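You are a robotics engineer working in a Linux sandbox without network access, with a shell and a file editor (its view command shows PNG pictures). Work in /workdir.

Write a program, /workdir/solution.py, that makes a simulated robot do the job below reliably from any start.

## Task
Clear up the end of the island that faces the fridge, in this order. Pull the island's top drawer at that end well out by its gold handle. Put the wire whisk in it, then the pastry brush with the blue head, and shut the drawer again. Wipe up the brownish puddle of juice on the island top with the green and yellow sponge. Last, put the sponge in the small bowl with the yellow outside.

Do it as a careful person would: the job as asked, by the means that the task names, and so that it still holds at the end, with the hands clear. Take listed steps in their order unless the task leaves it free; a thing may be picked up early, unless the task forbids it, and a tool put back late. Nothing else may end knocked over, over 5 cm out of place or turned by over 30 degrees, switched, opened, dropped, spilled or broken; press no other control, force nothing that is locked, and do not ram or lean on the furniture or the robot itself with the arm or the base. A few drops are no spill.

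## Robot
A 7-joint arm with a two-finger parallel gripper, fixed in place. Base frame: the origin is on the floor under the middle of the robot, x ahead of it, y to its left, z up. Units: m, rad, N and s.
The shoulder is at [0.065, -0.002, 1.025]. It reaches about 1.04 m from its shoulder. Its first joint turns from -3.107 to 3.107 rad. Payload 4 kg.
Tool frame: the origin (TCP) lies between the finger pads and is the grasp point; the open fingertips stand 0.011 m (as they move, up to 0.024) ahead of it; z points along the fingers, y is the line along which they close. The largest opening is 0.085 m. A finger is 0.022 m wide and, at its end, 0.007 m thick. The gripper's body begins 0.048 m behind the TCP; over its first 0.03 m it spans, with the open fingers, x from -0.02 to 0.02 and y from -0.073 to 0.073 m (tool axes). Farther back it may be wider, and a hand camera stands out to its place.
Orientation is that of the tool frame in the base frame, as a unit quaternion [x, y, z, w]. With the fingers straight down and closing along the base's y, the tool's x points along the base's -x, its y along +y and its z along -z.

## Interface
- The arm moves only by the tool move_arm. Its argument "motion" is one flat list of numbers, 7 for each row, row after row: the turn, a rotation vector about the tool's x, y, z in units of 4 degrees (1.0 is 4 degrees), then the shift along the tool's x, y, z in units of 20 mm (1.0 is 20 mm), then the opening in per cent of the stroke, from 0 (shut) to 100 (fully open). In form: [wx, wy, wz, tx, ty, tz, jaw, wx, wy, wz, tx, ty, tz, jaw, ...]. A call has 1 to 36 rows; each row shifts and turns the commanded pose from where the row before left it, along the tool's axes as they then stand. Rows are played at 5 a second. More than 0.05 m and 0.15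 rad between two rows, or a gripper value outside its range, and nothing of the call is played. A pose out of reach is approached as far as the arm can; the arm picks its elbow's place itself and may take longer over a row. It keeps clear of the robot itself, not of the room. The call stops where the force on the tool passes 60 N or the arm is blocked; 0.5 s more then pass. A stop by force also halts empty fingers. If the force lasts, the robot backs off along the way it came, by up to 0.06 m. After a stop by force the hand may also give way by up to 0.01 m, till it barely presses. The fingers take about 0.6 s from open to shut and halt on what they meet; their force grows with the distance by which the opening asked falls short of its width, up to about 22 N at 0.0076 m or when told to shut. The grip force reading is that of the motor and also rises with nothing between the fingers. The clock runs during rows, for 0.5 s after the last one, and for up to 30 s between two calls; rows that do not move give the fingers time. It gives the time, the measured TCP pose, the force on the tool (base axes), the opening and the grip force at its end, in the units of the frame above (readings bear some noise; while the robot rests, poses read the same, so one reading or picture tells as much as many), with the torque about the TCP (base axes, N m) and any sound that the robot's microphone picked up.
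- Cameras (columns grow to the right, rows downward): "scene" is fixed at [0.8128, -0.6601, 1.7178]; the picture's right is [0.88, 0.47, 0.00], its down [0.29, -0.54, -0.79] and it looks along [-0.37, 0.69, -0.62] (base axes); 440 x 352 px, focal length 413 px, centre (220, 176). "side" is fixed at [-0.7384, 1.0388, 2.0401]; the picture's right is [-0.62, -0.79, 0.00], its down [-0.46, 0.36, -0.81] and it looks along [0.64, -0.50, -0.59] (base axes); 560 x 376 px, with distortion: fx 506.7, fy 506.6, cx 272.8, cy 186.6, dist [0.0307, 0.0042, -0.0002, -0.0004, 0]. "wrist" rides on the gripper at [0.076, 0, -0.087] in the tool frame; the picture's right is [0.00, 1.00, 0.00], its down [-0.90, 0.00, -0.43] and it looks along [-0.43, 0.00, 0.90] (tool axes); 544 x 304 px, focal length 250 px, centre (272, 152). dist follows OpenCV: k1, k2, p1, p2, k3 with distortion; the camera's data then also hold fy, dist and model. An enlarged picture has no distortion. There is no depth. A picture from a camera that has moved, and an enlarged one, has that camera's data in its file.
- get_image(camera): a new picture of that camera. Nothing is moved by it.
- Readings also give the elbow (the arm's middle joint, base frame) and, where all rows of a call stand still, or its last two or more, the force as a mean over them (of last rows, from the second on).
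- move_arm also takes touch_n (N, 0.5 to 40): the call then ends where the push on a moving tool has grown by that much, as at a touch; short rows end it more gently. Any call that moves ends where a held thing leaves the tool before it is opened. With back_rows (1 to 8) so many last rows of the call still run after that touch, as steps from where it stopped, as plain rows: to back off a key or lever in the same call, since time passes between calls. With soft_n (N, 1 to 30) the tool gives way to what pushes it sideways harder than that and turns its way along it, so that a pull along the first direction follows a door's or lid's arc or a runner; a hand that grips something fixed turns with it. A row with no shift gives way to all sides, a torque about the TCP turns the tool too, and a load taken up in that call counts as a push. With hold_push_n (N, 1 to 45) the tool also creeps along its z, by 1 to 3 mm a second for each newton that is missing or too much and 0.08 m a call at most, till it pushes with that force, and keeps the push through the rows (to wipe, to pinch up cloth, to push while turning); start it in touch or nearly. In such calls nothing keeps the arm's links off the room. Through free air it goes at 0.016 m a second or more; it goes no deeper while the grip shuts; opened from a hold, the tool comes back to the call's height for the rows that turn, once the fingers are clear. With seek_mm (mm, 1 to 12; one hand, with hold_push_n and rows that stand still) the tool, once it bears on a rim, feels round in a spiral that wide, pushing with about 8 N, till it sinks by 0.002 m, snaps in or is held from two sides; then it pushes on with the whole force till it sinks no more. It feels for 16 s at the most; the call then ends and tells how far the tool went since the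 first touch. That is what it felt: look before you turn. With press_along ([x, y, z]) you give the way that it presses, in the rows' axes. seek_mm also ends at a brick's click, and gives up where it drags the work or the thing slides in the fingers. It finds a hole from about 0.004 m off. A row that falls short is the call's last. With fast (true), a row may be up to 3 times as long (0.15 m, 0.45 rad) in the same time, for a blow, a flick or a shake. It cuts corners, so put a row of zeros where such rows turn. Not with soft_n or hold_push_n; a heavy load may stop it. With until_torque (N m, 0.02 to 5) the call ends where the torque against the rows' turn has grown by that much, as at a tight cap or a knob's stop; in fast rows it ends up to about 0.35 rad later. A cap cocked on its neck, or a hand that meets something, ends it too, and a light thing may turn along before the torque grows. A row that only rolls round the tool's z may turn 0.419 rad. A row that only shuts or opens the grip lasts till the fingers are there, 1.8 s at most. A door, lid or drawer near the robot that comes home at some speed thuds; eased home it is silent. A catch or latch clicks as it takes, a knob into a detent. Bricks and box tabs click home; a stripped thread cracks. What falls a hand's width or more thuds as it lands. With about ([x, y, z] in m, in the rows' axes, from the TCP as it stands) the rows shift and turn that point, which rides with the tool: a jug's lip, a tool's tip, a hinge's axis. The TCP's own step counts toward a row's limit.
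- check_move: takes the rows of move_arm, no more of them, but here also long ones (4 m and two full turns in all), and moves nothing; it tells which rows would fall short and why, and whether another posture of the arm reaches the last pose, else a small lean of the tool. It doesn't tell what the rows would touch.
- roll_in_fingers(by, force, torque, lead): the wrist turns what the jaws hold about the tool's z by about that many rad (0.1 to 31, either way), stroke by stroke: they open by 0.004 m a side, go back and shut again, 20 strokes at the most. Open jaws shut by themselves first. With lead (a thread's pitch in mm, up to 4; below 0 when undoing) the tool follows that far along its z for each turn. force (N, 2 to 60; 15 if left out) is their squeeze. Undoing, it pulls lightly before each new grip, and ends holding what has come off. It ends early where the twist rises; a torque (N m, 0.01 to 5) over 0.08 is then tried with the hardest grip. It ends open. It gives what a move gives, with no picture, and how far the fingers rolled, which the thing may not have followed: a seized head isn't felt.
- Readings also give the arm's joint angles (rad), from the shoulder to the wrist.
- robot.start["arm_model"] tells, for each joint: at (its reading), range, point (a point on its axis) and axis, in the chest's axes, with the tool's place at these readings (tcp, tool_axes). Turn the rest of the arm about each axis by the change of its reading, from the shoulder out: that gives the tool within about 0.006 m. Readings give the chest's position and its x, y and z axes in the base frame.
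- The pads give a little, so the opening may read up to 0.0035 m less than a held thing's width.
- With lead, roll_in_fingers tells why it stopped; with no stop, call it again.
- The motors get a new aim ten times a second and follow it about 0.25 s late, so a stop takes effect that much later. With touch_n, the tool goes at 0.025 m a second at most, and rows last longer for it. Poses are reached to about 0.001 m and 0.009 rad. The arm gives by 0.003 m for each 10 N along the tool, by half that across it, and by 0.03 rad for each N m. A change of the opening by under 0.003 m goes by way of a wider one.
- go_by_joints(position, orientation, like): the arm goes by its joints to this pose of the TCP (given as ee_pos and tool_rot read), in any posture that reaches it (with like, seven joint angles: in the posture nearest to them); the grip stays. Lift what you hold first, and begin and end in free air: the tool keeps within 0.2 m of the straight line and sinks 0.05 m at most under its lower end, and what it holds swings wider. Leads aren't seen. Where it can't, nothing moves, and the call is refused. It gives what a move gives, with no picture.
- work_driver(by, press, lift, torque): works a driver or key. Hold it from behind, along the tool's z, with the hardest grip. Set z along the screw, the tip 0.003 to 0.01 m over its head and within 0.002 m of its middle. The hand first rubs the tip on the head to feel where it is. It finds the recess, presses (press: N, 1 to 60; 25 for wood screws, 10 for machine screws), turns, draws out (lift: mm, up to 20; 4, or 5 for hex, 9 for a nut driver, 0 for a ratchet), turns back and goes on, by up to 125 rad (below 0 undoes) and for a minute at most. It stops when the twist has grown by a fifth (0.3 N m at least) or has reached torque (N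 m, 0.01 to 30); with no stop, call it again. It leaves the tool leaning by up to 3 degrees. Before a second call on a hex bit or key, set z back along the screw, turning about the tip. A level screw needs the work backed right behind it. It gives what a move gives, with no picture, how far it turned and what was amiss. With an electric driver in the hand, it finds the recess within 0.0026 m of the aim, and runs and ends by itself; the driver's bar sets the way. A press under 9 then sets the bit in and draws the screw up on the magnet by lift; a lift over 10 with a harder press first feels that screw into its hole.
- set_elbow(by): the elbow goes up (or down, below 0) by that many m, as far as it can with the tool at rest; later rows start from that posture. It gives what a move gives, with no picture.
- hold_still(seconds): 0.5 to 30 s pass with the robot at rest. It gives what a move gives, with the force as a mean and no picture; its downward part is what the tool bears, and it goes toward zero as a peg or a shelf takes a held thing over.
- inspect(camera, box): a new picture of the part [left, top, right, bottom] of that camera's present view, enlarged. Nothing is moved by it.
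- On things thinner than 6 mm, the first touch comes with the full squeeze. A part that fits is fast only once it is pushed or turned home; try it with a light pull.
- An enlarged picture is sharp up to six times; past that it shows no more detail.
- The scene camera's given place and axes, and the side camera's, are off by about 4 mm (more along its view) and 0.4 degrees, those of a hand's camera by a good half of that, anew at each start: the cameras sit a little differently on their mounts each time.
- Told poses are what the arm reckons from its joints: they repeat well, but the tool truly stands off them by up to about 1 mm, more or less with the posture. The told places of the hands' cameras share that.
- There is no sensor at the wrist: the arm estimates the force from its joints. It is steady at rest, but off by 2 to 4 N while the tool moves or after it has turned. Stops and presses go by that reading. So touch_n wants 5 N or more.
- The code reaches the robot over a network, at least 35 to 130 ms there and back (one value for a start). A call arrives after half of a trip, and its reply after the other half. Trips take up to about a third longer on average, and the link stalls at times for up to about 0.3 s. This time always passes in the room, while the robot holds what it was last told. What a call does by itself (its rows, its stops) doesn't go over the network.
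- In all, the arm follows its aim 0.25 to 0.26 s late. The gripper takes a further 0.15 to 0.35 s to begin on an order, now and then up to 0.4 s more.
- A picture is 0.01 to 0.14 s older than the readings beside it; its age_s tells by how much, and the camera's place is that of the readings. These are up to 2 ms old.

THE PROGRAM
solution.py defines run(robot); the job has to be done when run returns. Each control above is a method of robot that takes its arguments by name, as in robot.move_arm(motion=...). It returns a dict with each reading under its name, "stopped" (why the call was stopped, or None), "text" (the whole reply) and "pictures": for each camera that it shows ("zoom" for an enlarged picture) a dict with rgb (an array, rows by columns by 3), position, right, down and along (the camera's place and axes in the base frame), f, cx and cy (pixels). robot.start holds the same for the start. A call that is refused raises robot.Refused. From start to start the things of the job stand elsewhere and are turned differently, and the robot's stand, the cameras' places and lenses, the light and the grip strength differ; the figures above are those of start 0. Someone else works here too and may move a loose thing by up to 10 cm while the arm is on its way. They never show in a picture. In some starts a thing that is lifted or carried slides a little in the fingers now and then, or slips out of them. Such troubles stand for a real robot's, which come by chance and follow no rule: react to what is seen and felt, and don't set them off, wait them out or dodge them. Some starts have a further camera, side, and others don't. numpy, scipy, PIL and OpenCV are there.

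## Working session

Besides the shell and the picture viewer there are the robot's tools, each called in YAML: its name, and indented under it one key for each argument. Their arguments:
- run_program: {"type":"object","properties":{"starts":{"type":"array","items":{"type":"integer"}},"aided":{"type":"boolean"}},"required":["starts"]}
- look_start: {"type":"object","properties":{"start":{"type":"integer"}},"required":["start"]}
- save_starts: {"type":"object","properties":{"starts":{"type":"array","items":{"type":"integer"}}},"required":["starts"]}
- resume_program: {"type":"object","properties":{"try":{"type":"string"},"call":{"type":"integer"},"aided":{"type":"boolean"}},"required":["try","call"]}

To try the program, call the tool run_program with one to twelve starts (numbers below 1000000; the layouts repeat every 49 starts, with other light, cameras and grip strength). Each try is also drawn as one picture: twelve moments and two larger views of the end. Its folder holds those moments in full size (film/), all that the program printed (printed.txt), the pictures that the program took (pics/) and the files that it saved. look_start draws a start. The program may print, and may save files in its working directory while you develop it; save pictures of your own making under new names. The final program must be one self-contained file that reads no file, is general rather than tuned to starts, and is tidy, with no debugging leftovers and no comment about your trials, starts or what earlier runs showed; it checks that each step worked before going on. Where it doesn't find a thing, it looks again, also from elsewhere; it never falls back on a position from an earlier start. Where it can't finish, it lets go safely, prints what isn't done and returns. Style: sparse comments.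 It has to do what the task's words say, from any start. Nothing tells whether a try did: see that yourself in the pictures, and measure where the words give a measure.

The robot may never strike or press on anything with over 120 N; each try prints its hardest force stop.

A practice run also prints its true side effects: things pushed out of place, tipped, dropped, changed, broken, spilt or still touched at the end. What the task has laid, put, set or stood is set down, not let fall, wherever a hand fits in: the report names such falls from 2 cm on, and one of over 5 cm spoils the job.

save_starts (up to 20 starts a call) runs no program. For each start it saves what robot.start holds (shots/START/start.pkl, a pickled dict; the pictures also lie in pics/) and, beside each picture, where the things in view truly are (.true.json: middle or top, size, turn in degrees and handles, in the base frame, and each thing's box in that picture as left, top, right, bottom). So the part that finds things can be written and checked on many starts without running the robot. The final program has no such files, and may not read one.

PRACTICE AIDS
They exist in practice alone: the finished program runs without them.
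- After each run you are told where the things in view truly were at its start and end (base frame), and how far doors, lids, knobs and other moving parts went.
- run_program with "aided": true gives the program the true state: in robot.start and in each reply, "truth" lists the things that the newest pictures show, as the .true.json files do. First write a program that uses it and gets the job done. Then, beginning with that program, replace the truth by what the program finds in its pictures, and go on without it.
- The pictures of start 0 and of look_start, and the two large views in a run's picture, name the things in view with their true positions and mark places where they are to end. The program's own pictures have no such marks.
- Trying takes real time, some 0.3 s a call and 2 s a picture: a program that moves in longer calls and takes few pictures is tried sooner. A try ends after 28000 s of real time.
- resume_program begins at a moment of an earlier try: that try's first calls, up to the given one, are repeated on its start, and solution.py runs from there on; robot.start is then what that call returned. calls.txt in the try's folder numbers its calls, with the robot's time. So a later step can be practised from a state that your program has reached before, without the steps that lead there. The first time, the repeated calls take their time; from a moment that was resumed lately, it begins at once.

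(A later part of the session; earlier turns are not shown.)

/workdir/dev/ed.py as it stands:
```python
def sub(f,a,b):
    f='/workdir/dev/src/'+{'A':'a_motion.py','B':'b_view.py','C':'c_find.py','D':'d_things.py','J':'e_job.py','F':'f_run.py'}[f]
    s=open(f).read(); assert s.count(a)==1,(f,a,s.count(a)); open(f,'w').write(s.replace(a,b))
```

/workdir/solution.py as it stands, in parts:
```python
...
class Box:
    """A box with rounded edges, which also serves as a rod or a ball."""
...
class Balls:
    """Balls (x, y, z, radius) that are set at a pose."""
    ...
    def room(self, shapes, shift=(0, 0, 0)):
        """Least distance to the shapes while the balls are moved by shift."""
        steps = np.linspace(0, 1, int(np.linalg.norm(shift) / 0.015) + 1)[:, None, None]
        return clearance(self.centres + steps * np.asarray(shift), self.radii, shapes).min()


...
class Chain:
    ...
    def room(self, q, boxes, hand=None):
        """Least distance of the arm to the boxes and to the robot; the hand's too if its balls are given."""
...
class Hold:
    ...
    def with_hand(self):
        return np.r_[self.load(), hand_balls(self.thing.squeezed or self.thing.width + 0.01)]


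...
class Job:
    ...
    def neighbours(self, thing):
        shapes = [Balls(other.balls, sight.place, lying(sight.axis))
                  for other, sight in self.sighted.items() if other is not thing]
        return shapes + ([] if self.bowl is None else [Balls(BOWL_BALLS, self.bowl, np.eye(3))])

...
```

```bash
cd /workdir; sed -n 1180,1669p solution.py
```

```text
        self.views += views
        for thing in (WHISK, BRUSH, SPONGE):
            sights = [sight for view in views if (sight := thing.find(view, self.island))]
            if sights:
                self.sighted[thing] = max(sights, key=lambda sight: sight.score)
        for view in views:
            self.note_puddle(view)
        self.bowl = self.find_bowl(views[-1])
        if self.bowl is None:
            self.bowl = self.search(self.find_bowl)

    def feel_top(self, view, near):
        """The top's height by a touch on bare stone, or None where there is none in reach."""
        arm = self.arm
        for spot in bare_spots(view, self.island, near):
            rot = frame(-UP, level(spot - arm.chain.shoulder))
            touch = spot + UP * tip_reach(0)
            ranked = arm.rank([[(touch + UP * 0.09, rot), (touch, rot)]], [0], self.surroundings())
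            arm.opening = 0.0
            if not ranked or not arm.travel(ranked[0][2], self.surroundings()):
                continue
            arm.move(touch + UP * 0.06, rot)
            arm.move(touch - UP * 0.025, rot, step=0.002, touch_n=6)
            height, touched = arm.p[2] - tip_reach(0), arm.stopped
            arm.move(touch + UP * 0.09, rot)
            if touched and abs(height - spot[2]) < 0.02:
                return height
        return None

    # ------------------------------------------------------------ the drawer

    def find_handle(self, out=0.0):
        island, eyes, marks = self.island, [], []

        def look(u, dip):
            target = island.point(island.local(marks[-1])[0] if marks else u, -out - 0.01, -0.11)
            along = turn(island.u, -dip) @ island.v
            poses = [camera_pose(target, along, 0.3, turn(along, roll) @ UP) for roll in range(-90, 91, 30)]
            return self.look_from(poses, [0] * len(poses))

        for view in self.tour(look, ((0.42, 50), (0.42, 25), (0.42, 42), (0.28, 18), (0.56, 46), (0.42, 22))):
            mark = find_bar(view, island, out)
            if mark is None:
                continue
            for eye, other in zip(eyes, marks):
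                handle, miss = cross_rays([eye, view.position], [other, mark])
                if miss < 0.006 and abs(island.local(handle)[1] + out) < 0.06 < np.linalg.norm(eye - view.position):
                    return handle
            eyes.append(view.position)
            marks.append(mark)
        raise Trouble("the drawer's handle was not found")

    def slide_drawer(self, goals, stop):
        """Take the handle to the first of these travels that the arm can do, creeping up to a stop expected there."""
        arm, drawer, v = self.arm, self.drawer, self.island.v
        arm.opening, plans = 0.034, []
        for side, dip, yaw in itertools.product((1, -1), (12, 24, 34), (-40, -20, 0, 20, 40)):
            rot = frame(turn(self.island.u, -dip) @ v, side * self.island.u) @ turn([0, 1, 0], yaw)
            depth = max(Balls(hand_balls(w), np.zeros(3), rot).reach(v) for w in (arm.opening, 0.012))
            grip = drawer.handle() - v * max(0, depth + 0.004 - drawer.FACE)
            for goal in goals:
                way = [(grip - rot[:, 2] * 0.08, rot), (grip, rot)]
                way += between(way[-1], (grip + v * (drawer.out - goal), rot), 3)
                plans.append((way + [(way[-1][0] - rot[:, 2] * 0.04, rot)], goal,
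                              abs(dip - 20) / 30 + abs(yaw) / 60 + 15 * abs(goal - goals[0])))
        ways, goals, costs = zip(*plans)
        index = arm.begin(ways, costs, self.surroundings()[:3] if goals[0] < drawer.out else self.surroundings(), 6,
                          self.surroundings())
        (grip, rot), goal, start = ways[index][1], goals[index], drawer.out
        arm.move(grip - rot[:, 2] * 0.035, rot)
        if arm.move(grip, rot, step=0.005, touch_n=8):
            arm.grip(0)
        held = 0.006 < arm.width < 0.02
        if held:
            grip, way = arm.p, np.sign(goal - start)
            creep = abs(goal - stop) < 0.015
            legs = [(stop - way * 0.015, 0.005, 18), (stop + way * 0.012, 0.0015, 7)] if creep else [(goal, 0.005, 18)]
            for out, step, force in legs:
                if way * (out - start) > 0 and not arm.move(grip + v * (start - out), rot, step=step, touch_n=force):
                    break
            if arm.stopped and way > 0:
                arm.move(arm.p + v * 0.0015, rot)
            drawer.out, held = start + (grip - arm.p) @ v, arm.width > 0.006
        arm.grip(0.034)
        arm.move(arm.p - rot[:, 2] * 0.05, rot)
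        return held

    def work_drawer(self, goals, stop):
        for _ in range(3):
            if self.slide_drawer(goals, stop):
                if min(goals) - 0.02 < self.drawer.out < max(goals) + (0.02 if stop else 0.005):
                    return
            else:
                self.drawer.out = max(0, (self.drawer.home - self.find_handle(self.drawer.out)) @ self.island.v)
        raise Trouble(f"the drawer stays {self.drawer.out:.2f} m out")

    def look_into_drawer(self, u, back, slant=4):
        drawer, island = self.drawer, self.island
        target, poses, costs = drawer.floor().point(u, back * drawer.gap()), [], []
        for lean, yaw in itertools.product((slant - 12, slant, slant + 10), range(0, 360, 30)):
            poses.append(camera_pose(target, turn(island.u, lean) @ -UP, 0.45, turn(UP, yaw) @ island.v))
            costs.append(abs(lean - slant) / 20 + abs(np.sin(np.radians(yaw))))
        return drawer.inside(self.look_from(poses, costs))

    def open_drawer(self):
        self.drawer = Drawer(self.island, self.find_handle())
        stop = self.drawer.free_run()
        self.work_drawer([min(stop, 0.4)] + [out for out in (0.35, 0.3, 0.25) if out < stop - 0.02], stop)
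        if self.drawer.gap() < 0.085:
            raise Trouble(f"it meets the robot's pedestal after {self.drawer.out:.2f} m, too little for the hand")
        for view in self.tour(self.look_into_drawer, [(0.36, 0.5)]):
            self.drawer.note_contents(view)

    def shut_drawer(self):
        self.work_drawer([0.0], 0.0)

    # ------------------------------------------------------------ picking and carrying

    def take(self, thing, onward, by_end=False):
        """Pick the thing up in the hold that suits one of the ways that onward(sight, hold) offers; gives that way."""
        arm, last = self.arm, None
        for _ in range(5):
            sight = self.locate(thing)
            if sight is None:
                raise Missing(f"the {thing.name} was not found")
            seen_twice, last = last and np.linalg.norm(sight.place - last.place) < 0.004, sight
            sight = thing.resting(sight, self.neighbours(thing))
            options = list(holds(thing, sight, self.neighbours(thing), by_end))
            starts = [[hold.approach(sight, 0.08), hold.approach(sight, 0)] for hold in options]
            ranked = arm.rank(starts, [hold.cost for hold in options], self.surroundings(), 6)
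            offers = ([(options[k], starts[k] + way, options[k].cost + cost) for way, cost in onward(sight, options[k])]
                      for _, k, _ in ranked)
            plans = sum(itertools.islice(filter(None, offers), 12), [])
            arm.opening = thing.openings[0]
            hold, way, _ = plans[arm.begin([p[1] for p in plans], [p[2] for p in plans], self.surroundings(), 5)]
            closer = thing.refind(self.picture(), self.island, sight)
            if (closer or seen_twice) and self.grasp(hold, closer or sight, seen_twice):
                return way[2:]
        raise Trouble(f"the {thing.name} could not be gripped")

    def grasp(self, hold, sight, sure):
        """Lower the hand round the thing, and shut it if that still lies there."""
        arm, thing, (grip, rot) = self.arm, hold.thing, hold.approach(sight, 0)
        arm.opening = hold.opening
        if arm.move(*hold.approach(sight, 0.04)):
            arm.move(grip, rot, step=0.005, touch_n=8)
        if np.linalg.norm(arm.p - grip) < 0.005 and (thing.refind(self.picture(), self.island, sight) or sure):
            arm.grip(thing.squeezed)
            if self.feels(thing):
                self.hold, self.set_down_at = hold, (arm.p, arm.rot)
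                return True
            arm.grip(hold.opening)
        arm.move(*hold.approach(sight, 0.08))
        return False

    def feels(self, thing):
        if thing.squeezed:
            return self.arm.squeeze > 2
        return abs(self.arm.width - thing.width) < 0.007

    def note_release(self):
        """The held thing has left the hand: it is to be looked for under it."""
        hold, self.hold = self.hold, None
        axes = self.arm.rot @ hold.rot.T
        place = at_height(self.arm.p - axes @ hold.tcp, self.island.top)
        self.sighted[hold.thing] = Sighting(place, unit(level(axes[:, 0])))

    def check_hold(self):
        thing = self.hold.thing
        if not self.feels(thing):
            self.note_release()
            raise Trouble(f"the {thing.name} slipped out")

    def carry(self, way, step=0.03, **options):
        arrived = self.arm.follow(way, step, **options)
        self.check_hold()
        if not arrived:
            raise Trouble(f"the arm was stopped while carrying the {self.hold.thing.name}")

    def let_go(self):
        """Set what is held back on the top, and lift the hand clear."""
        arm = self.arm
        if self.hold:
            p, rot = self.set_down_at
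            arm.follow(self.skim((at_height(p, max(arm.p[2], p[2] + 0.03)), rot))[0][:-1], step=0.03)
            arm.move(at_height(arm.p, p[2] - 0.004), step=0.005, touch_n=6)
            arm.grip(self.hold.thing.width + 0.012)
            self.note_release()
        if self.island and arm.p[2] < self.island.top + 0.1:
            arm.move(at_height(arm.p, self.island.top + 0.11))

    def persist(self, action):
        """Try again after a slip or a stop."""
        for left in range(7, -1, -1):
            try:
                return action()
            except Trouble as trouble:
                if not left or isinstance(trouble, Missing):
                    raise
                print(f"Trying again: {trouble}.")
                self.let_go()

    # ------------------------------------------------------------ the utensils

    def ways_into_drawer(self, sight, hold):
        """The flat brush sits deepest in upright fingers, which lean along it only for a narrow slot."""
        island, drawer, lift = self.island, self.drawer, hold.approach(sight, 0.03)
        if hold.thing is BRUSH and (hold.roll or (hold.pitch and not drawer.narrow())):
            return
        balls, others = hold.with_hand(), drawer.contents + self.neighbours(hold.thing)
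        for side in (1, -1):
            descents = [(cost + 60 * max(0, 0.012 - room_along(balls, descent, others)), descent)
                        for cost, descent in (drawer.swing_in if drawer.narrow() else drawer.sink_in)(hold, side)]
            for cost, descent in sorted(descents, key=lambda option: option[0])[:8]:
                over, rot = descent[0]
                edge = over + island.v * (0.07 - island.local(over)[1])
                way, rise = self.clear_over(hold, [lift, *between(lift, (edge, rot), 3), descent[0]])
                yield way + descent[1:], cost + 5 * rise

    def clear_over(self, hold, way):
        """The way, raised just so far that the held thing passes over the others, and by how much."""
        load, neighbours = hold.load(), self.neighbours(hold.thing)
        rises = (0, 0.016, 0.035, 0.075 if hold.thing is SPONGE else 0.055)
        if hold.by_end:
            load, rises = np.r_[load, hold.load(sag=12), hold.load(sag=24)], (*rises, 0.085, 0.115)
        for rise in rises:
            raised = [(p + UP * rise, rot) for p, rot in way]
            if room_along(load, raised, neighbours) > 0.011:
                break
        return raised, rise

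    def seen_in_drawer(self, thing):
        """Of a thing that reaches under the top, only the handle shows, near where it left the hand."""
        floor, last = self.drawer.floor(), self.sighted.get(thing)
        guesses = [Sighting(at_height(last.place, floor.top) + aside * floor.u, last.axis)
                   for aside in (0, 0.015, -0.015, 0.03, -0.03) if last and self.drawer.narrow()]
        stations = (0.25, 0.5), (0.18, 0.75), (0.3, 1.0, 26), (0.45, 0.5), (0.3, 0.25)
        for view in self.tour(self.look_into_drawer, stations):
            handles = filter(None, (thing.refind(view, floor, guess) for guess in guesses))
            sight = thing.find(view, floor) or next(handles, None)
            if sight:
                self.drawer.contents.append(Balls(thing.balls, sight.place, lying(sight.axis)))
                self.sighted.pop(thing, None)
                return True
        return False

    def rearrange(self, thing):
        """Lay the thing down again, turned and nearer to the corner, so that it can be taken another way."""
        def ways(sight, hold):
            toward = unit(self.island.point(0.15, 0.15) - sight.place)
            for shift, yaw in itertools.product((0.03, 0.12), (-30, 30)):
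                goal = Sighting(at_height(sight.place + shift * toward, self.island.top),
                                turn(UP, yaw) @ unit(level(sight.axis)))
                way = [hold.approach(sight, 0.03), hold.approach(goal, 0.03), hold.approach(goal, 0)]
                room = Balls(hold.with_hand(), *way[-1]).room(self.neighbours(thing))
                stretch = np.linalg.norm(goal.place - self.arm.chain.shoulder) - 0.6
                yield way, shift + 100 * max(0, 0.03 - room) + 10 * max(0, stretch)

        lift, _, self.set_down_at = self.take(thing, ways)
        self.carry([lift], step=0.015)
        self.let_go()

    def lay_in_drawer(self, thing):
        arm, last = self.arm, self.sighted.get(thing)
        if last and self.island.local(last.place)[1] < 0.04 * self.drawer.narrow() and self.seen_in_drawer(thing):
            print(f"The {thing.name} already lies in the drawer.")
            return
        try:
            way = self.take(thing, self.ways_into_drawer, by_end=self.drawer.narrow())
        except NoWay:
            self.rearrange(thing)
            raise
        across, descent, (down, rot) = way[:5], way[5:], way[-1]
        self.carry([(way[0][0], arm.rot)], step=0.015)
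        self.carry(across[1:])
        arm.follow(descent + [(down - 0.02 * UP, rot)], step=0.005, swing=0.06, touch_n=7)
        if self.feels(thing) and arm.p[2] < down[2] + (0.018 if self.drawer.narrow() else 0.03):
            arm.grip(thing.width + 0.011)
            self.note_release()
        arm.follow([pose for pose in descent[-2::-1] if pose[0][2] > arm.p[2]] + across[-1:], step=0.02)
        if self.hold:
            self.check_hold()
            self.drawer.contents.append(Balls(self.hold.load(), down, rot))
            self.carry(across[-2::-1])
            raise Trouble(f"the {thing.name} does not go into the drawer")
        if not self.seen_in_drawer(thing):
            raise Trouble(f"the {thing.name} is not seen in the drawer")

    def stow(self, thing):
        try:
            self.persist(lambda: self.lay_in_drawer(thing))
        except Missing:
            if not self.seen_in_drawer(thing):
                raise

    # ------------------------------------------------------------ the sponge

    def facing(self, hold, place, yaw):
        """Axes of the sponge at which the hand leans back toward the robot, but for yaw."""
        out = turn(UP, yaw) @ level(place - self.arm.chain.shoulder)
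        return lying(out) @ lying(level(hold.rot[:, 2] + 0.1 * hold.rot[:, 0])).T

    def ways_into_bowl(self, hold, start):
        """The sponge is tipped where the hand must lean more to reach the bowl."""
        rim, clear = [Balls(BOWL_BALLS, self.bowl, np.eye(3))], self.bowl[2] + BOWL_HEIGHT + 0.04
        across = np.cross(self.bowl - self.arm.chain.shoulder, UP)
        for yaw, tip, short in itertools.product((0, -35, 35), (0, 12, 24, 36), (0.002, 0.014)):
            axes = turn(across, tip) @ self.facing(hold, self.bowl, yaw)
            x, y, z = axes @ (CORNERS * SPONGE_SIZE / 2).T
            middle = BOWL_RADIUS - (np.sqrt((BOWL_RADIUS - 0.003) ** 2 - x ** 2 - y ** 2) + z).min()
            p, rot = hold.pose(self.bowl + UP * (middle + short) - axes[:, 2] * SPONGE_SIZE[2] / 2, axes)
            room = min(Balls(hand_balls(width), p, rot).room(rim, 0.06 * UP) for width in (SPONGE.squeezed, 0.07))
            over = p + UP * (clear + Balls(hold.with_hand(), p, rot).reach(-UP))
            high = (at_height(start[0], clear + hold.tcp[2]), start[1])
            if room > 0:
                yield ([high, *between(high, (over, rot), 3), (p, rot)],
                       abs(yaw) / 200 + tip / 40 + 30 * short + 60 * max(0, 0.008 - room))

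    def ways_with_sponge(self, sight, hold):
        """The sponge hangs askew from fingers that lean sideways, so these are the last choice."""
        lift, centre = hold.approach(sight, 0.03), sight.place if self.puddle is None else self.puddle.mean(0)
        way = [lift, *between(lift, hold.pose(centre, self.facing(hold, centre, 0)), 3)]
        ends = [([], 0)] if self.bowl is None else self.ways_into_bowl(hold, way[-1])
        return [(way + end, cost + abs(hold.roll) / 14) for end, cost in ends]

    def take_sponge(self):
        if not self.hold:
            self.take(SPONGE, self.ways_with_sponge)
            self.carry([(self.arm.p + 0.025 * UP, self.arm.rot)], step=0.015)

    def best_of(self, plans):
        """Of plans (way, cost, ...), the best that the arm can go from where it is."""
        ranked = self.arm.rank([plan[0] for plan in plans], [plan[1] for plan in plans], self.surroundings(), stay=True)
        if not ranked:
            raise NoWay("the arm finds no way there")
        return plans[ranked[0][1]]

    def skim(self, pose):
        """A low way for the held thing to this pose, and its cost."""
        here = (self.arm.p, self.arm.rot)
        way, rise = self.clear_over(self.hold, [here, *between(here, pose, 3)])
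        turning = Rotation.from_matrix(here[1].T @ pose[1]).magnitude()
        return way + [pose], 10 * rise + 0.2 * turning + np.linalg.norm(pose[0] - here[0])

    def scrub(self, juice, depth):
        """Draw the sponge broadside to and fro over the points, in overlapping lanes."""
        hold, centre, plans = self.hold, at_height(juice.mean(0), self.island.top), []
        for yaw, overrun in itertools.product(range(-90, 91, 30), (0.015, 0.0)):
            axes, corners = self.facing(hold, centre, yaw), []
            x, y, _ = ((juice - centre) @ axes).T
            spread = max(np.ptp(x) - 0.05, 0)
            lanes = (x.min() + x.max() + np.linspace(-spread, spread, int(np.ceil(spread / 0.05)) + 1)) / 2
            for k, lane in enumerate(lanes):
                ys = y[np.abs(x - lane) < max(0.04, np.abs(x - lane).min() + 0.001)]
                corners += [(lane, end, -depth) for end in (ys.min() - overrun, ys.max() + overrun)[::(-1) ** k]]
            strokes = [hold.pose(centre + axes @ corner, axes) for corner in corners]
            room = min(Balls(hold.with_hand(), *a).room(self.neighbours(SPONGE), b[0] - a[0])
                       for a, b in zip(strokes, strokes[1:]))
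            way, cost = self.skim((strokes[0][0] + 0.02 * UP, strokes[0][1]))
            cost += 100 * max(0, 0.015 - room) - 30 * overrun
            plans.append((way + strokes[:2] + strokes[-2:], cost, way, strokes))
        _, _, way, strokes = self.best_of(plans)
        self.carry(way)
        self.carry(strokes + [(strokes[-1][0] + 0.025 * UP, strokes[-1][1])], step=0.012)

    def peeks(self, place):
        """Pictures of a place past the held sponge, from one side after another."""
        hold, stands = self.hold, [(-0.05, 0.14, 0.065), (-0.05, -0.14, 0.065), (-0.13, 0.0, 0.09)]
        while stands:
            plans = []
            for stand, yaw, tip in itertools.product(stands, (-45, 0, 45), (0, 15, 30)):
                axes, tilt = self.facing(hold, place, yaw), turn(np.cross(place - self.arm.chain.shoulder, UP), tip)
                aside = lying(level(axes @ hold.rot[:, 0])) @ stand
                way, cost = self.skim(hold.pose(place + tilt @ aside, tilt @ axes))
                if Balls(hold.with_hand(), *way[-2]).room(self.surroundings()[:1]) > 0.015:
                    plans.append((way[:-1], cost + 10 * stand[2] + tip / 40, stand))
            try:
                way, _, stand = self.best_of(plans)
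            except NoWay:
                return
            stands.remove(stand)
            self.carry(way)
            yield self.picture()

    def juice_left(self, before):
        """Points that are still brown, but for the stone's own specks."""
        grid, centre = before.grid, at_height(self.puddle.mean(0), self.island.top)
        from_puddle = spatial.cKDTree(self.puddle).query(grid.points)[0]
        specks = morph(before.juice() & (from_puddle > 0.004), cv2.MORPH_DILATE, 5)
        unseen, left = from_puddle < 0.045, np.zeros(grid.x.shape, bool)
        for view in self.peeks(centre):
            flat = Map(view, self.island, 0.001, grid.step, centre, 0.16)
            left |= flat.juice() & unseen
            unseen &= flat.glare() | ~flat.seen
            if unseen[from_puddle < 0.02].mean() < 0.08:
                break
        if unseen[from_puddle < 0.002].mean() > 0.6:
            return self.puddle
        drops = blobs(morph(left & ~specks, cv2.MORPH_OPEN, 3), 20)
        return grid.points[np.any(drops, 0)] if drops else None

    def note_puddle(self, view):
        """Keeps the largest outline, since glare hides parts of it. Gives the view if it shows the puddle."""
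        puddle = find_puddle(view, self.island)
        if puddle is not None and (self.puddle is None or len(puddle) > len(self.puddle)):
            self.puddle = puddle
        return None if puddle is None else view

    def wipe(self):
        view = self.search(self.note_puddle, None if self.puddle is None else self.puddle.mean(0), 0.3)
        if self.puddle is None:
            raise Missing("the puddle was not found")
        before, juice = Map(view or self.views[-1], self.island, 0.001, 0.0015, self.puddle.mean(0), 0.16), self.puddle

        def one_round():
            self.take_sponge()
            self.scrub(juice, depth)
            return self.juice_left(before)

        for depth in (0.0, 0.001, 0.002, 0.003):
            juice = self.persist(one_round)
            if juice is None:
                return
        raise Trouble("some juice is left")

    def sponge_in_bowl(self):
        view = self.search(lambda view: view if self.follow_bowl(view) else None, self.bowl)
        if view is None:
            raise Missing("the bowl is not where it was")
        flat = Map(view, self.island, 0.055, 0.002, self.bowl, 0.2)
        off_centre = np.hypot(flat.grid.x, flat.grid.y)
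        return any((off_centre[blob] < BOWL_RADIUS).mean() > 0.8
                   for blob in blobs(morph(flat.sponginess() & flat.seen, cv2.MORPH_OPEN, 7), 400))

    def bowl_gone(self):
        """Tells whether the bowl has left its place under the hand. A washed-out picture shows no rim from so near."""
        if Map(self.views[-1], self.island, 0.0, 0.01).washed_out:
            return False
        view, shifts = self.picture(), itertools.product(np.linspace(-0.012, 0.012, 9), repeat=2)
        shares = (rim_share(view, self.bowl + [x, y, 0]) for x, y in shifts)
        return not any(shown > max(0.06, 0.55 * in_sight) for shown, in_sight in shares)

    def lay_in_bowl(self):
        arm, hand_free = self.arm, not self.hold
        if hand_free and self.sponge_in_bowl():
            return
        self.take_sponge()
        if not any(self.follow_bowl(view) for view in self.peeks(self.bowl + BOWL_HEIGHT * UP)) and not hand_free:
            raise Trouble("the bowl is not seen past the sponge")
        way, _ = self.best_of(list(self.ways_into_bowl(self.hold, (arm.p, arm.rot))))
        (over, rot), (down, _) = way[-2:]
        self.carry(way[:-1])
        arm.move(down, rot, step=0.005, touch_n=6)
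        if arm.p[2] < down[2] + 0.02 and not self.bowl_gone():
            roomy = Balls(hand_balls(0.08), arm.p, rot).room(self.neighbours(SPONGE)) > 0.004
            arm.grip(0.08 if roomy else 0.07)
            self.note_release()
            # Leaning fingers that rise straight up can take the sponge along.
            arm.move(arm.p + 0.008 * UP - 0.045 * rot[:, 2], rot, step=0.01)
        arm.move(at_height(arm.p, over[2] + 0.01), rot, step=0.015)
        if self.hold or not self.sponge_in_bowl():
            raise Trouble("the sponge is not seen in the bowl")

    def put_sponge_away(self):
        if self.bowl is None:
            raise Missing("the yellow bowl was not found")
        self.persist(self.lay_in_bowl)


def run(robot):
    job, undone = Job(robot), []

    def step(name, action, *arguments):
        try:
            action(*arguments)
            return True
        except (Trouble, robot.Refused) as trouble:
            undone.append(f"{name} ({trouble})")
            job.let_go()
            return False

    if step("the whole job", job.survey):
        if step("pulling the drawer well out and putting the whisk and the brush in", job.open_drawer):
            for thing in (WHISK, BRUSH):
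                step(f"putting the {thing.name} in the drawer", job.stow, thing)
        if job.drawer and job.drawer.out > 0.003:
            step("shutting the drawer", job.shut_drawer)
        step("wiping up the juice", job.wipe)
        step("putting the sponge in the bowl", job.put_sponge_away)
    print("Not done: " + "; ".join(undone) if undone else "All done.")
```

```bash
cd /workdir/dev; cat mk.sh; ls src; cat src/F* 2>/dev/null | head -120; cat lg.sh; cat x17.py
```

```text
#!/bin/sh
cd /workdir/dev
if [ -z "$1" ]; then cat src/[a-y]_*.py > ../solution.py
elif [ "$1" = full ]; then cat src/[a-z]_*.py rfull.py $2 > ../solution.py
else (cat src/[a-z]_*.py rbase.py $2; echo "STEPS=[globals().get('x_'+s,s) for s in '$1'.split()]") > ../solution.py; fi
python3 -m py_compile ../solution.py && rm -rf ../__pycache__
a_motion.py
b_view.py
c_find.py
d_things.py
e_job.py
f_run.py
z_devlog.py
#!/bin/sh
# lg.sh 016_0 from-pattern [n]
d=$(echo $1 | sed 's/_/_start/')
sed 's/ q \[[^]]*\]//; s/stopped in row.*asked/TOUCH/; s/; the commanded.*//; s/mean force.*//; s/array//g; s/np.float64//g; s/{.camera.: .wrist.}//' /workdir/runs/$d/log.txt | sed -n "/$2/,\$p" | cut -c1-190 | head -${3:-60}
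from data import *
import sys
ims=[]
for a in sys.argv[1:]:
    r,lo,hi=a.split(':'); fs=sorted(glob.glob('/workdir/runs/'+r.replace('_','_start')+'/pics/*_wrist.png'))
    for k in list(range(len(fs)))[int(lo):(int(hi) or None)]:
        im=loadpic(fs[k])['rgb'].copy(); cv2.putText(im,f"{r[4:]} {k}",(3,28),0,1,(255,0,0),3); ims.append(im)
sheet(ims,6,0.42)
```

```bash
cd /workdir; for s in 089_start1365 091_start1381 091_start1383; do echo $s; awk '{printf "%s:%s:%s ", $1,$2,substr($4,1,3)}' runs/$s/calls.txt; echo; done
```

```text
089_start1365
1:4.0:mov 2:5.2:go_ 3:7.9:mov 4:10.3:go_ 5:13.4:mov 6:14.8:go_ 7:14.8:get 8:17.1:mov 9:17.2:get 10:19.6:mov 11:19.6:get 12:29.6:mov 13:30.4:mov 14:37.5:mov 15:38.7:mov 16:41.0:mov 17:41.1:get 18:43.5:mov 19:44.4:mov 20:51.4:mov 21:52.5:mov 22:55.3:mov 23:55.4:get 24:68.0:mov 25:69.1:go_ 26:71.3:mov 27:72.3:go_ 28:73.7:mov 29:73.7:get 30:75.3:mov 31:76.5:go_ 32:76.5:get 33:78.7:mov 34:79.6:mov 35:81.6:mov 36:82.9:mov 37:90.7:mov 38:98.4:mov 39:100.7:mov 40:102.5:mov 41:103.4:mov 42:106.5:mov 43:108.0:go_ 44:111.0:mov 45:111.0:get 46:114.2:mov 47:115.8:go_ 48:118.7:mov 49:120.2:go_ 50:120.2:get 51:124.7:mov 52:126.2:go_ 53:126.3:get 54:137.1:mov 55:137.2:get 56:138.2:mov 57:140.5:mov 58:140.6:get 59:142.0:mov 60:143.3:mov 61:147.8:mov 62:155.6:mov 63:158.2:mov 64:159.5:mov 65:162.5:mov 66:164.7:mov 67:166.9:mov 68:168.1:go_ 69:168.1:get 70:172.2:mov 71:172.2:get 72:174.6:mov 73:174.6:get 74:178.4:mov 75:178.4:get 76:179.4:mov 77:181.6:mov 78:181.6:get 79:183.8:mov 80:184.7:mov 81:186.8:mov 82:189.0:mov 83:190.4:mov 84:191.5:mov 85:193.8:mov 86:193.9:get 87:198.1:mov 88:198.2:get 89:199.2:mov 90:201.6:mov 91:201.6:get 92:203.4:mov 93:204.3:mov 94:205.5:mov 95:206.4:mov 96:208.8:mov 97:208.8:get 98:213.1:mov 99:213.1:get 100:214.2:mov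 101:216.3:mov 102:216.3:get 103:217.8:mov 104:218.8:mov 105:223.0:mov 106:223.9:mov 107:227.0:mov 108:229.9:mov 109:229.9:get 110:235.1:mov 111:236.2:go_ 112:236.3:get 113:237.3:mov 114:239.6:mov 115:239.7:get 116:241.3:mov 117:242.2:mov 118:245.1:mov 119:246.0:mov 120:248.3:mov 121:249.6:go_ 122:251.7:mov 123:253.0:go_ 124:253.0:get 125:254.5:mov 126:255.5:go_ 127:255.6:get 128:257.4:mov 129:258.4:go_ 130:258.5:get 131:262.6:mov 132:264.7:go_ 133:264.7:get 134:267.5:mov 135:269.2:go_ 136:269.2:get 137:272.4:mov 138:274.0:go_ 139:274.1:get 140:275.9:mov 141:276.9:go_ 142:277.0:get 143:282.0:mov 144:283.9:go_ 145:283.9:get 146:284.9:mov 147:287.1:mov 148:287.1:get 149:289.1:mov 150:290.1:mov 151:297.8:mov 152:298.9:mov 153:306.7:mov 154:308.6:mov 155:309.7:mov 156:312.2:mov 157:314.6:mov 158:315.9:go_ 159:318.0:mov 160:319.5:go_ 161:319.6:get 162:323.1:mov 163:324.4:go_ 164:325.7:mov 165:326.8:go_ 166:327.7:mov 167:329.6:mov 168:331.0:mov 169:338.7:mov 170:346.5:mov 171:348.0:mov 172:351.4:mov 173:352.7:mov 174:353.6:mov 175:356.1:mov 176:358.7:mov 177:361.2:mov 178:363.5:go_ 179:363.6:get 180:365.9:mov 181:365.9:get 182:370.0:mov 183:371.8:go_ 184:371.9:get 185:372.9:mov 186:375.2:mov 187:375.2:get 188:377.6:mov 189:379.0:mov 190:381.9:mov 191:388.3:mov 192:390.4:mov 193:390.5:get 194:392.6:mov 195:392.6:get 196:395.5:mov 197:399.6:mov 198:399.7:get 199:401.2:mov 200:402.8:mov 201:404.3:mov 202:405.9:mov 203:407.9:go_ 204:408.0:get 
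091_start1381
1:3.1:mov 2:4.8:go_ 3:7.6:mov 4:10.2:go_ 5:12.4:mov 6:13.7:go_ 7:13.8:get 8:16.1:mov 9:16.2:get 10:18.6:mov 11:18.7:get 12:26.2:mov 13:27.6:go_ 14:28.3:mov 15:35.5:mov 16:36.6:mov 17:38.9:mov 18:39.0:get 19:41.3:mov 20:42.3:go_ 21:43.1:mov 22:50.3:mov 23:51.5:mov 24:54.3:mov 25:54.3:get 26:66.1:mov 27:68.2:mov 28:69.2:go_ 29:70.8:mov 30:70.8:get 31:72.5:mov 32:72.5:get 33:74.8:mov 34:75.7:mov 35:77.7:mov 36:79.0:mov 37:86.8:mov 38:94.5:mov 39:96.7:mov 40:98.5:mov 41:99.5:mov 42:102.5:mov 43:103.9:go_ 44:106.1:mov 45:106.1:get 46:109.2:mov 47:110.8:go_ 48:113.7:mov 49:115.2:go_ 50:115.3:get 51:118.8:mov 52:120.2:go_ 53:120.2:get 54:130.9:mov 55:131.0:get 56:132.0:mov 57:134.2:mov 58:134.2:get 59:136.2:mov 60:137.7:mov 61:142.2:mov 62:144.7:mov 63:145.9:mov 64:146.8:mov 65:149.1:mov 66:150.9:go_ 67:153.1:mov 68:154.8:go_ 69:154.9:get 70:157.9:mov 71:159.2:go_ 72:161.3:mov 73:162.7:go_ 74:164.1:mov 75:165.7:go_ 76:167.2:mov 77:170.1:go_ 78:170.2:get 79:174.3:mov 80:176.3:go_ 81:178.5:mov 82:180.7:go_ 83:182.8:mov 84:185.7:go_ 85:185.7:get 86:186.8:mov 87:189.2:mov 88:189.2:get 89:191.2:mov 90:192.2:mov 91:196.9:mov 92:204.7:mov 93:206.6:mov 94:207.9:mov 95:210.5:mov 96:214.2:mov 97:216.5:go_ 98:216.6:get 99:219.8:mov 100:221.2:go_ 101:222.7:mov 102:223.7:mov 103:225.6:mov 104:227.0:mov 105:234.7:mov 106:242.5:mov 107:244.3:mov 108:248.1:mov 109:249.4:mov 110:250.4:mov 111:253.8:mov 112:255.8:go_ 113:259.5:mov 114:260.9:mov 115:262.7:go_ 116:262.8:get 117:264.5:mov 118:266.6:go_ 119:268.0:mov 120:270.2:go_ 121:270.3:get 122:274.6:mov 123:274.6:get 124:275.6:mov 125:277.8:mov 126:277.9:get 127:279.3:mov 128:280.2:mov 129:283.1:mov 130:289.7:mov 131:291.8:mov 132:291.8:get 133:294.6:mov 134:294.6:get 135:297.5:mov 136:301.5:mov 137:301.6:get 138:303.3:mov 139:305.2:mov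 140:307.4:mov 141:309.0:mov 142:312.0:go_ 143:312.1:get 
091_start1383
1:3.2:mov 2:6.2:mov 3:6.2:get 4:8.8:mov 5:10.4:go_ 6:10.5:get 7:13.7:mov 8:14.9:go_ 9:15.0:get 10:24.2:mov 11:25.0:mov 12:32.2:mov 13:33.5:mov 14:35.9:mov 15:36.0:get 16:38.4:mov 17:39.1:mov 18:46.3:mov 19:47.5:mov 20:50.8:mov 21:50.9:get 22:60.6:mov 23:61.8:go_ 24:64.0:mov 25:64.1:get 26:66.4:mov 27:68.4:go_ 28:68.5:get 29:70.9:mov 30:71.9:mov 31:73.9:mov 32:75.5:mov 33:83.3:mov 34:91.0:mov 35:93.2:mov 36:95.0:mov 37:96.2:mov 38:98.5:mov 39:101.5:mov 40:103.1:go_ 41:103.2:get 42:106.4:mov 43:109.6:mov 44:110.9:go_ 45:111.0:get 46:114.7:mov 47:114.8:get 48:118.5:mov 49:118.6:get 50:122.3:mov 51:123.6:go_ 52:125.8:mov 53:127.3:go_ 54:128.7:mov 55:128.8:get 56:132.6:mov 57:132.7:get 58:143.5:mov 59:143.6:get 60:144.6:mov 61:147.0:mov 62:147.1:get 63:148.7:mov 64:150.3:mov 65:154.3:mov 66:162.1:mov 67:165.3:mov 68:166.7:mov 69:169.6:mov 70:173.4:mov 71:176.3:go_ 72:176.4:get 73:179.2:mov 74:179.3:get 75:182.3:mov 76:182.4:get 77:188.3:mov 78:190.3:go_ 79:190.4:get 80:194.6:mov 81:194.7:get 82:195.8:mov 83:197.9:mov 84:198.0:get 85:199.5:mov 86:200.7:mov 87:204.8:mov 88:205.6:mov 89:209.3:mov 90:210.9:go_ 91:211.0:get 92:213.8:mov 93:216.7:mov 94:218.9:mov 95:219.9:mov 96:222.1:mov 97:223.5:mov 98:231.3:mov 99:239.1:mov 100:240.7:mov 101:244.0:mov 102:245.4:mov 103:246.4:mov 104:249.0:mov 105:253.0:mov 106:256.2:mov 107:257.7:go_ 108:260.1:mov 109:260.2:get 110:262.7:mov 111:262.8:get 112:266.7:mov 113:268.0:go_ 114:268.1:get 115:269.2:mov 116:271.4:mov 117:271.4:get 118:273.9:mov 119:274.9:mov 120:278.5:mov 121:284.9:mov 122:287.0:mov 123:287.1:get 124:289.4:mov 125:289.4:get 126:292.5:mov 127:296.3:mov 128:296.4:get 129:298.0:mov 130:299.8:mov 131:301.0:mov 132:302.5:mov 133:302.6:get 
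```

```bash
cd /workdir/dev; cat pud.py; python3 pud.py 087 088; cp v.png pud_a.png; python3 pud.py 089 090 091; cp v.png pud_b.png; python3 x17.py 089_1365:12:36; cp v.png w1365.png
```

```text
from data import *
import sys
ims=[]
for d in sorted(sum((glob.glob(f'/workdir/runs/{p}_start*') for p in sys.argv[1:]),[]),key=lambda d:int(d.split('start')[1])):
    n=int(d.split('start')[1]); s,T=load(n%49); dr=T['left top drawer']; h=np.array(dr['handles'][0]); v=-unit(dr['axis']); u=np.cross(v,UP)
    isl=Island(at_height(h-u*.427+v*.009,.91),u); view=View(loadpic(d+'/pics/000_scene.png'))
    H,W=view.rgb.shape[:2]; k=min(640/W,400/H); w,hh=round(W*k),round(H*k)
    fr=[cv2.resize(cv2.imread(f)[(400-hh)//2:(400-hh)//2+hh,(640-w)//2:(640-w)//2+w,::-1],(W,H),interpolation=cv2.INTER_AREA) for f in sorted(glob.glob(d+'/film/*.png'))]
    g=Grid(isl.point(.27,.25),.17,.0022,u,-v)
    a=view.sample(g.points,np.median(fr[:7],0))[0]; b=view.sample(g.points,fr[-1])[0]
    im=np.ascontiguousarray(np.hstack([a,b]).astype(np.uint8)); cv2.putText(im,str(n),(2,12),0,.45,(255,0,0),1); ims.append(im)
sheet(ims,4)
```

View /workdir/dev/pud_a.png

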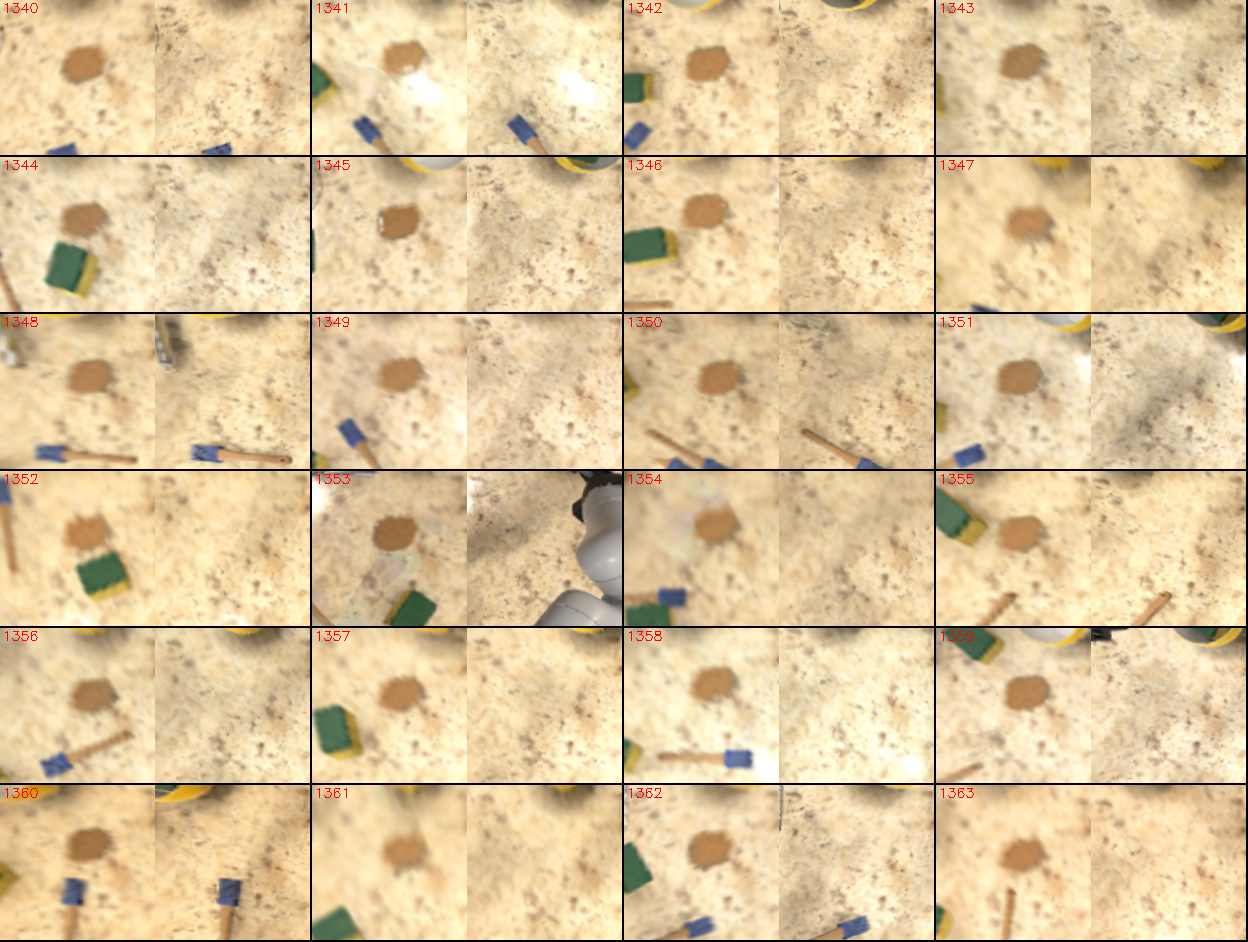

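View /workdir/dev/pud_b.png

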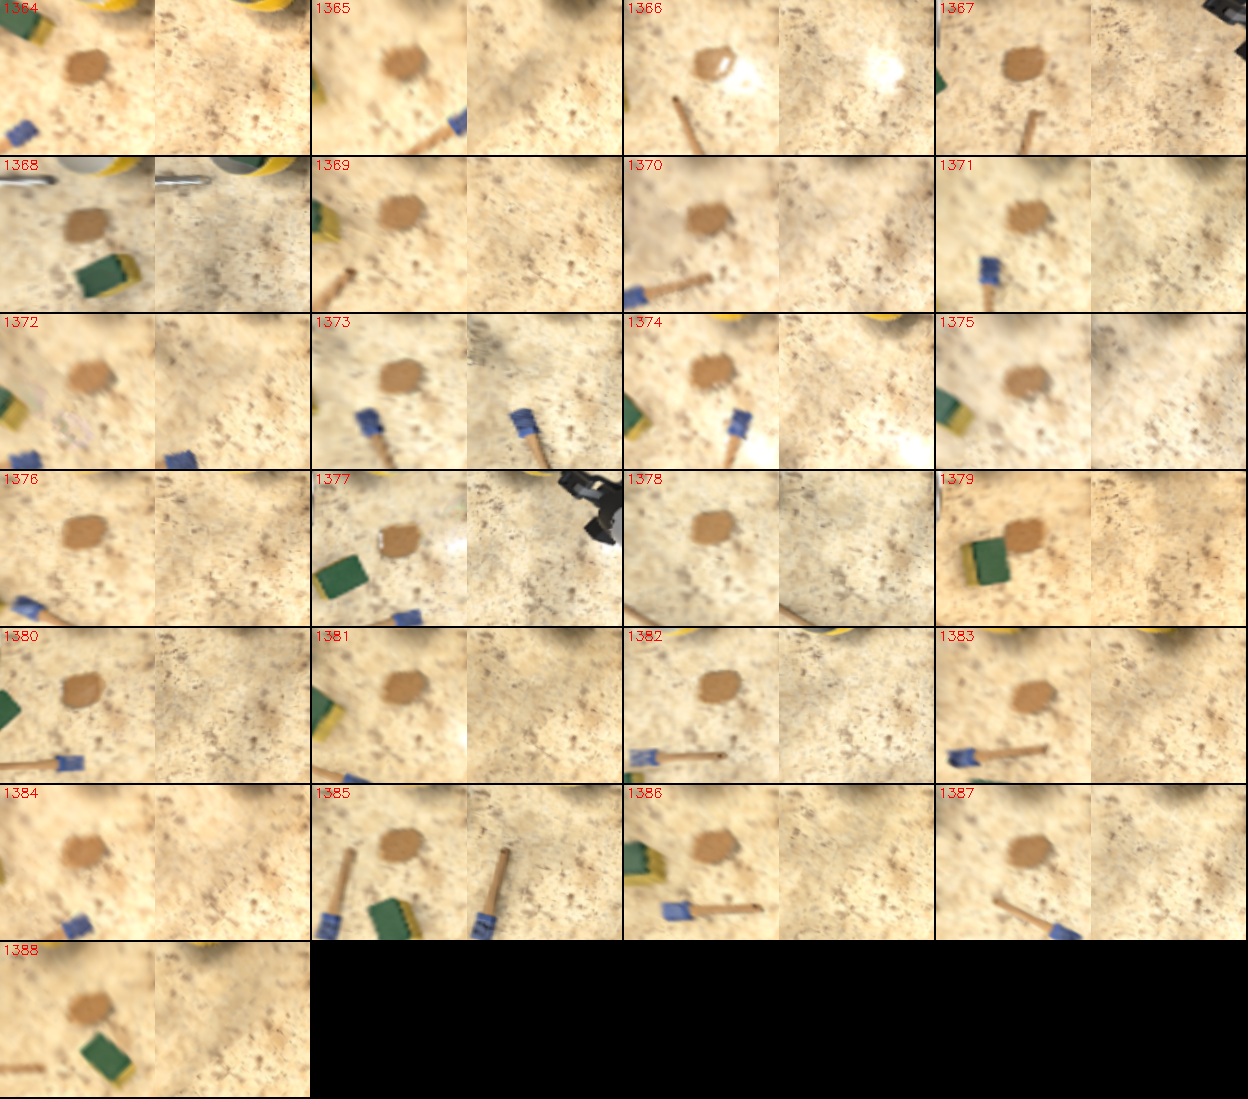

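View /workdir/dev/w1365.png

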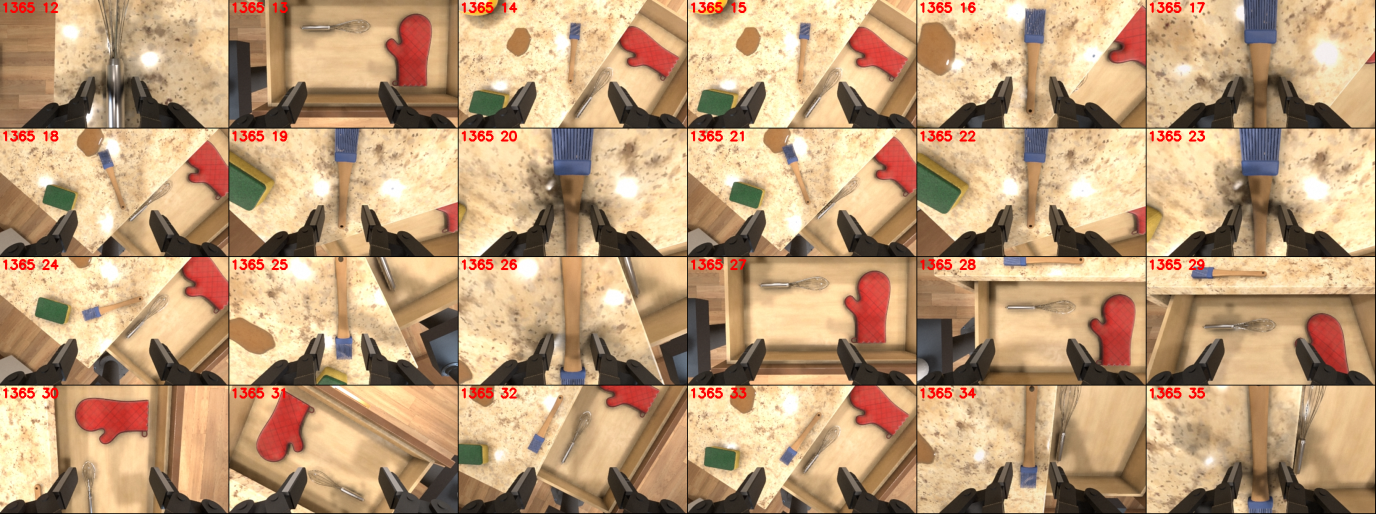

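```bash
cd /workdir/runs; for t in whisk brush sponge; do echo $t $(cat 0[6-9]*/printed.txt | grep -c "the $t slipped out"); done; ls -d 0[6-9]* | wc -l; for d in 0[6-9]*; do n=$(grep -c "slipped out" $d/printed.txt); if [ "$n" -gt 0 ]; then s=${d##*start}; echo "$d L$((${s%%_*} % 49)) $(grep -E 'slipped|already' $d/printed.txt | sed 's/Trying again: the //; s/ slipped out.//; s/The .* already lies in the drawer./[IN]/' | tr '\n' ' ')"; fi; done 2>/dev/null; echo; for d in 0[78-9]*; do if grep -q "no way" $d/printed.txt; then s=${d##*start}; echo -n "$d:L$((${s%%_*} % 49))x$(grep -c 'no way' $d/printed.txt) "; fi; done
```

```text
whisk 14
brush 23
sponge 1
210
062_start1209 L33 whisk 
063_start1209 L33 brush 
065_start1222 L46 sponge 
068_start1236 L11 whisk 
068_start1237 L12 brush 
069_start1251 L26 whisk 
070_start1256 L31 brush 
071_start1265 L40 brush brush brush 
071_start1267 L42 whisk 
071_start1273 L48 brush 
075_start1281 L7 whisk whisk 
075_start1288 L14 whisk 
079_start1303 L29 brush 
079_start1307 L33 whisk brush 
080_start1267 L42 brush 
082_start1316 L42 whisk whisk brush brush [IN] 
082_start1321 L47 whisk 
083_start1332 L9 whisk whisk brush 
085_start1338 L15 brush 
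087_start1345 L22 brush 
088_start1361 L38 brush [IN] 
089_start1365 L42 brush brush brush 
089_start1366 L43 brush brush 
091_start1381 L9 whisk [IN] 
091_start1383 L11 brush [IN] 
091_start1384 L12 brush 

071_start1267:L42x2 075_start1284:L10x1 078_start1293:L19x1 080_start1267:L42x1 082_start1316:L42x1 086_start1293:L19x1 087_start1342:L19x1 089_start1365:L42x1 
```

```bash
cd /workdir/dev; cat ed.py; python3 - <<'E'
from ed import sub
sub('J','''        """Lay the thing down again, turned and nearer to the corner, so that it can be taken another way."""
        def ways(sight, hold):''','''        """Lay the thing down again, turned and nearer to the corner, so that it can be taken another way."""
        wet = [] if self.puddle is None else [Box(self.puddle.min(0), self.puddle.max(0))]

        def ways(sight, hold):''')
sub('J','''room = Balls(hold.with_hand(), *way[-1]).room(self.neighbours(thing))
                stretch''','''room = Balls(hold.with_hand(), *way[-1]).room(self.neighbours(thing) + wet)
                stretch''')
E
./mk.sh; diff final_v11.py ../solution.py; grep -n "def find_puddle" -A22 ../solution.py
```

```text
def sub(f,a,b):
    f='/workdir/dev/src/'+{'A':'a_motion.py','B':'b_view.py','C':'c_find.py','D':'d_things.py','J':'e_job.py','F':'f_run.py'}[f]
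    s=open(f).read(); assert s.count(a)==1,(f,a,s.count(a)); open(f,'w').write(s.replace(a,b))
1427a1428,1429
>         wet = [] if self.puddle is None else [Box(self.puddle.min(0), self.puddle.max(0))]
> 
1434c1436
<                 room = Balls(hold.with_hand(), *way[-1]).room(self.neighbours(thing))
---
>                 room = Balls(hold.with_hand(), *way[-1]).room(self.neighbours(thing) + wet)
804:def find_puddle(view, surface):
805-    """Points of the largest broad patch of brown that has stone in sight all round it."""
806-    flat = Map(view, surface, 0.001, 0.002)
807-    inland = flat.seen & surface.holds(flat.grid.points, 0.006)
808-    for blob in blobs(morph(flat.juice(), cv2.MORPH_OPEN, 5), 300):
809-        with_glints = ndimage.binary_fill_holes(morph(blob, cv2.MORPH_CLOSE, 15))
810-        whole = inland[morph(blob, cv2.MORPH_DILATE, 5)].all()
811-        if whole and ndimage.distance_transform_edt(with_glints).max() > 9 and np.median(flat.red[blob]) < 0.35:
812-            return flat.grid.points[with_glints]
813-    return None
814-
815-
816-def bare_spots(view, surface, near):
817-    """Places by the front edge where nothing lies, the barest and nearest first."""
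818-    flat = Map(view, surface, 0.0, 0.002)
819-    tint = np.maximum(np.abs(blur(flat.red, 1)) / 0.07, np.abs(blur(flat.yellow, 1)) / 0.1)
820-    odd = morph(tint > max(1, 2.5 * np.median(tint[flat.on_top])), cv2.MORPH_OPEN, 7)
821-    room = ndimage.distance_transform_edt(flat.on_top & ~odd) * flat.grid.step
822-    worth = 1 + np.minimum(room, 0.07) - 0.2 * np.linalg.norm(flat.grid.points - near, axis=-1)
823-    worth *= (room > 0.035) & (surface.local(flat.grid.points)[..., 1] < 0.2)
824-    while worth.any():
825-        row, column = np.unravel_index(worth.argmax(), worth.shape)
826-        yield flat.grid.place(column, row)
```

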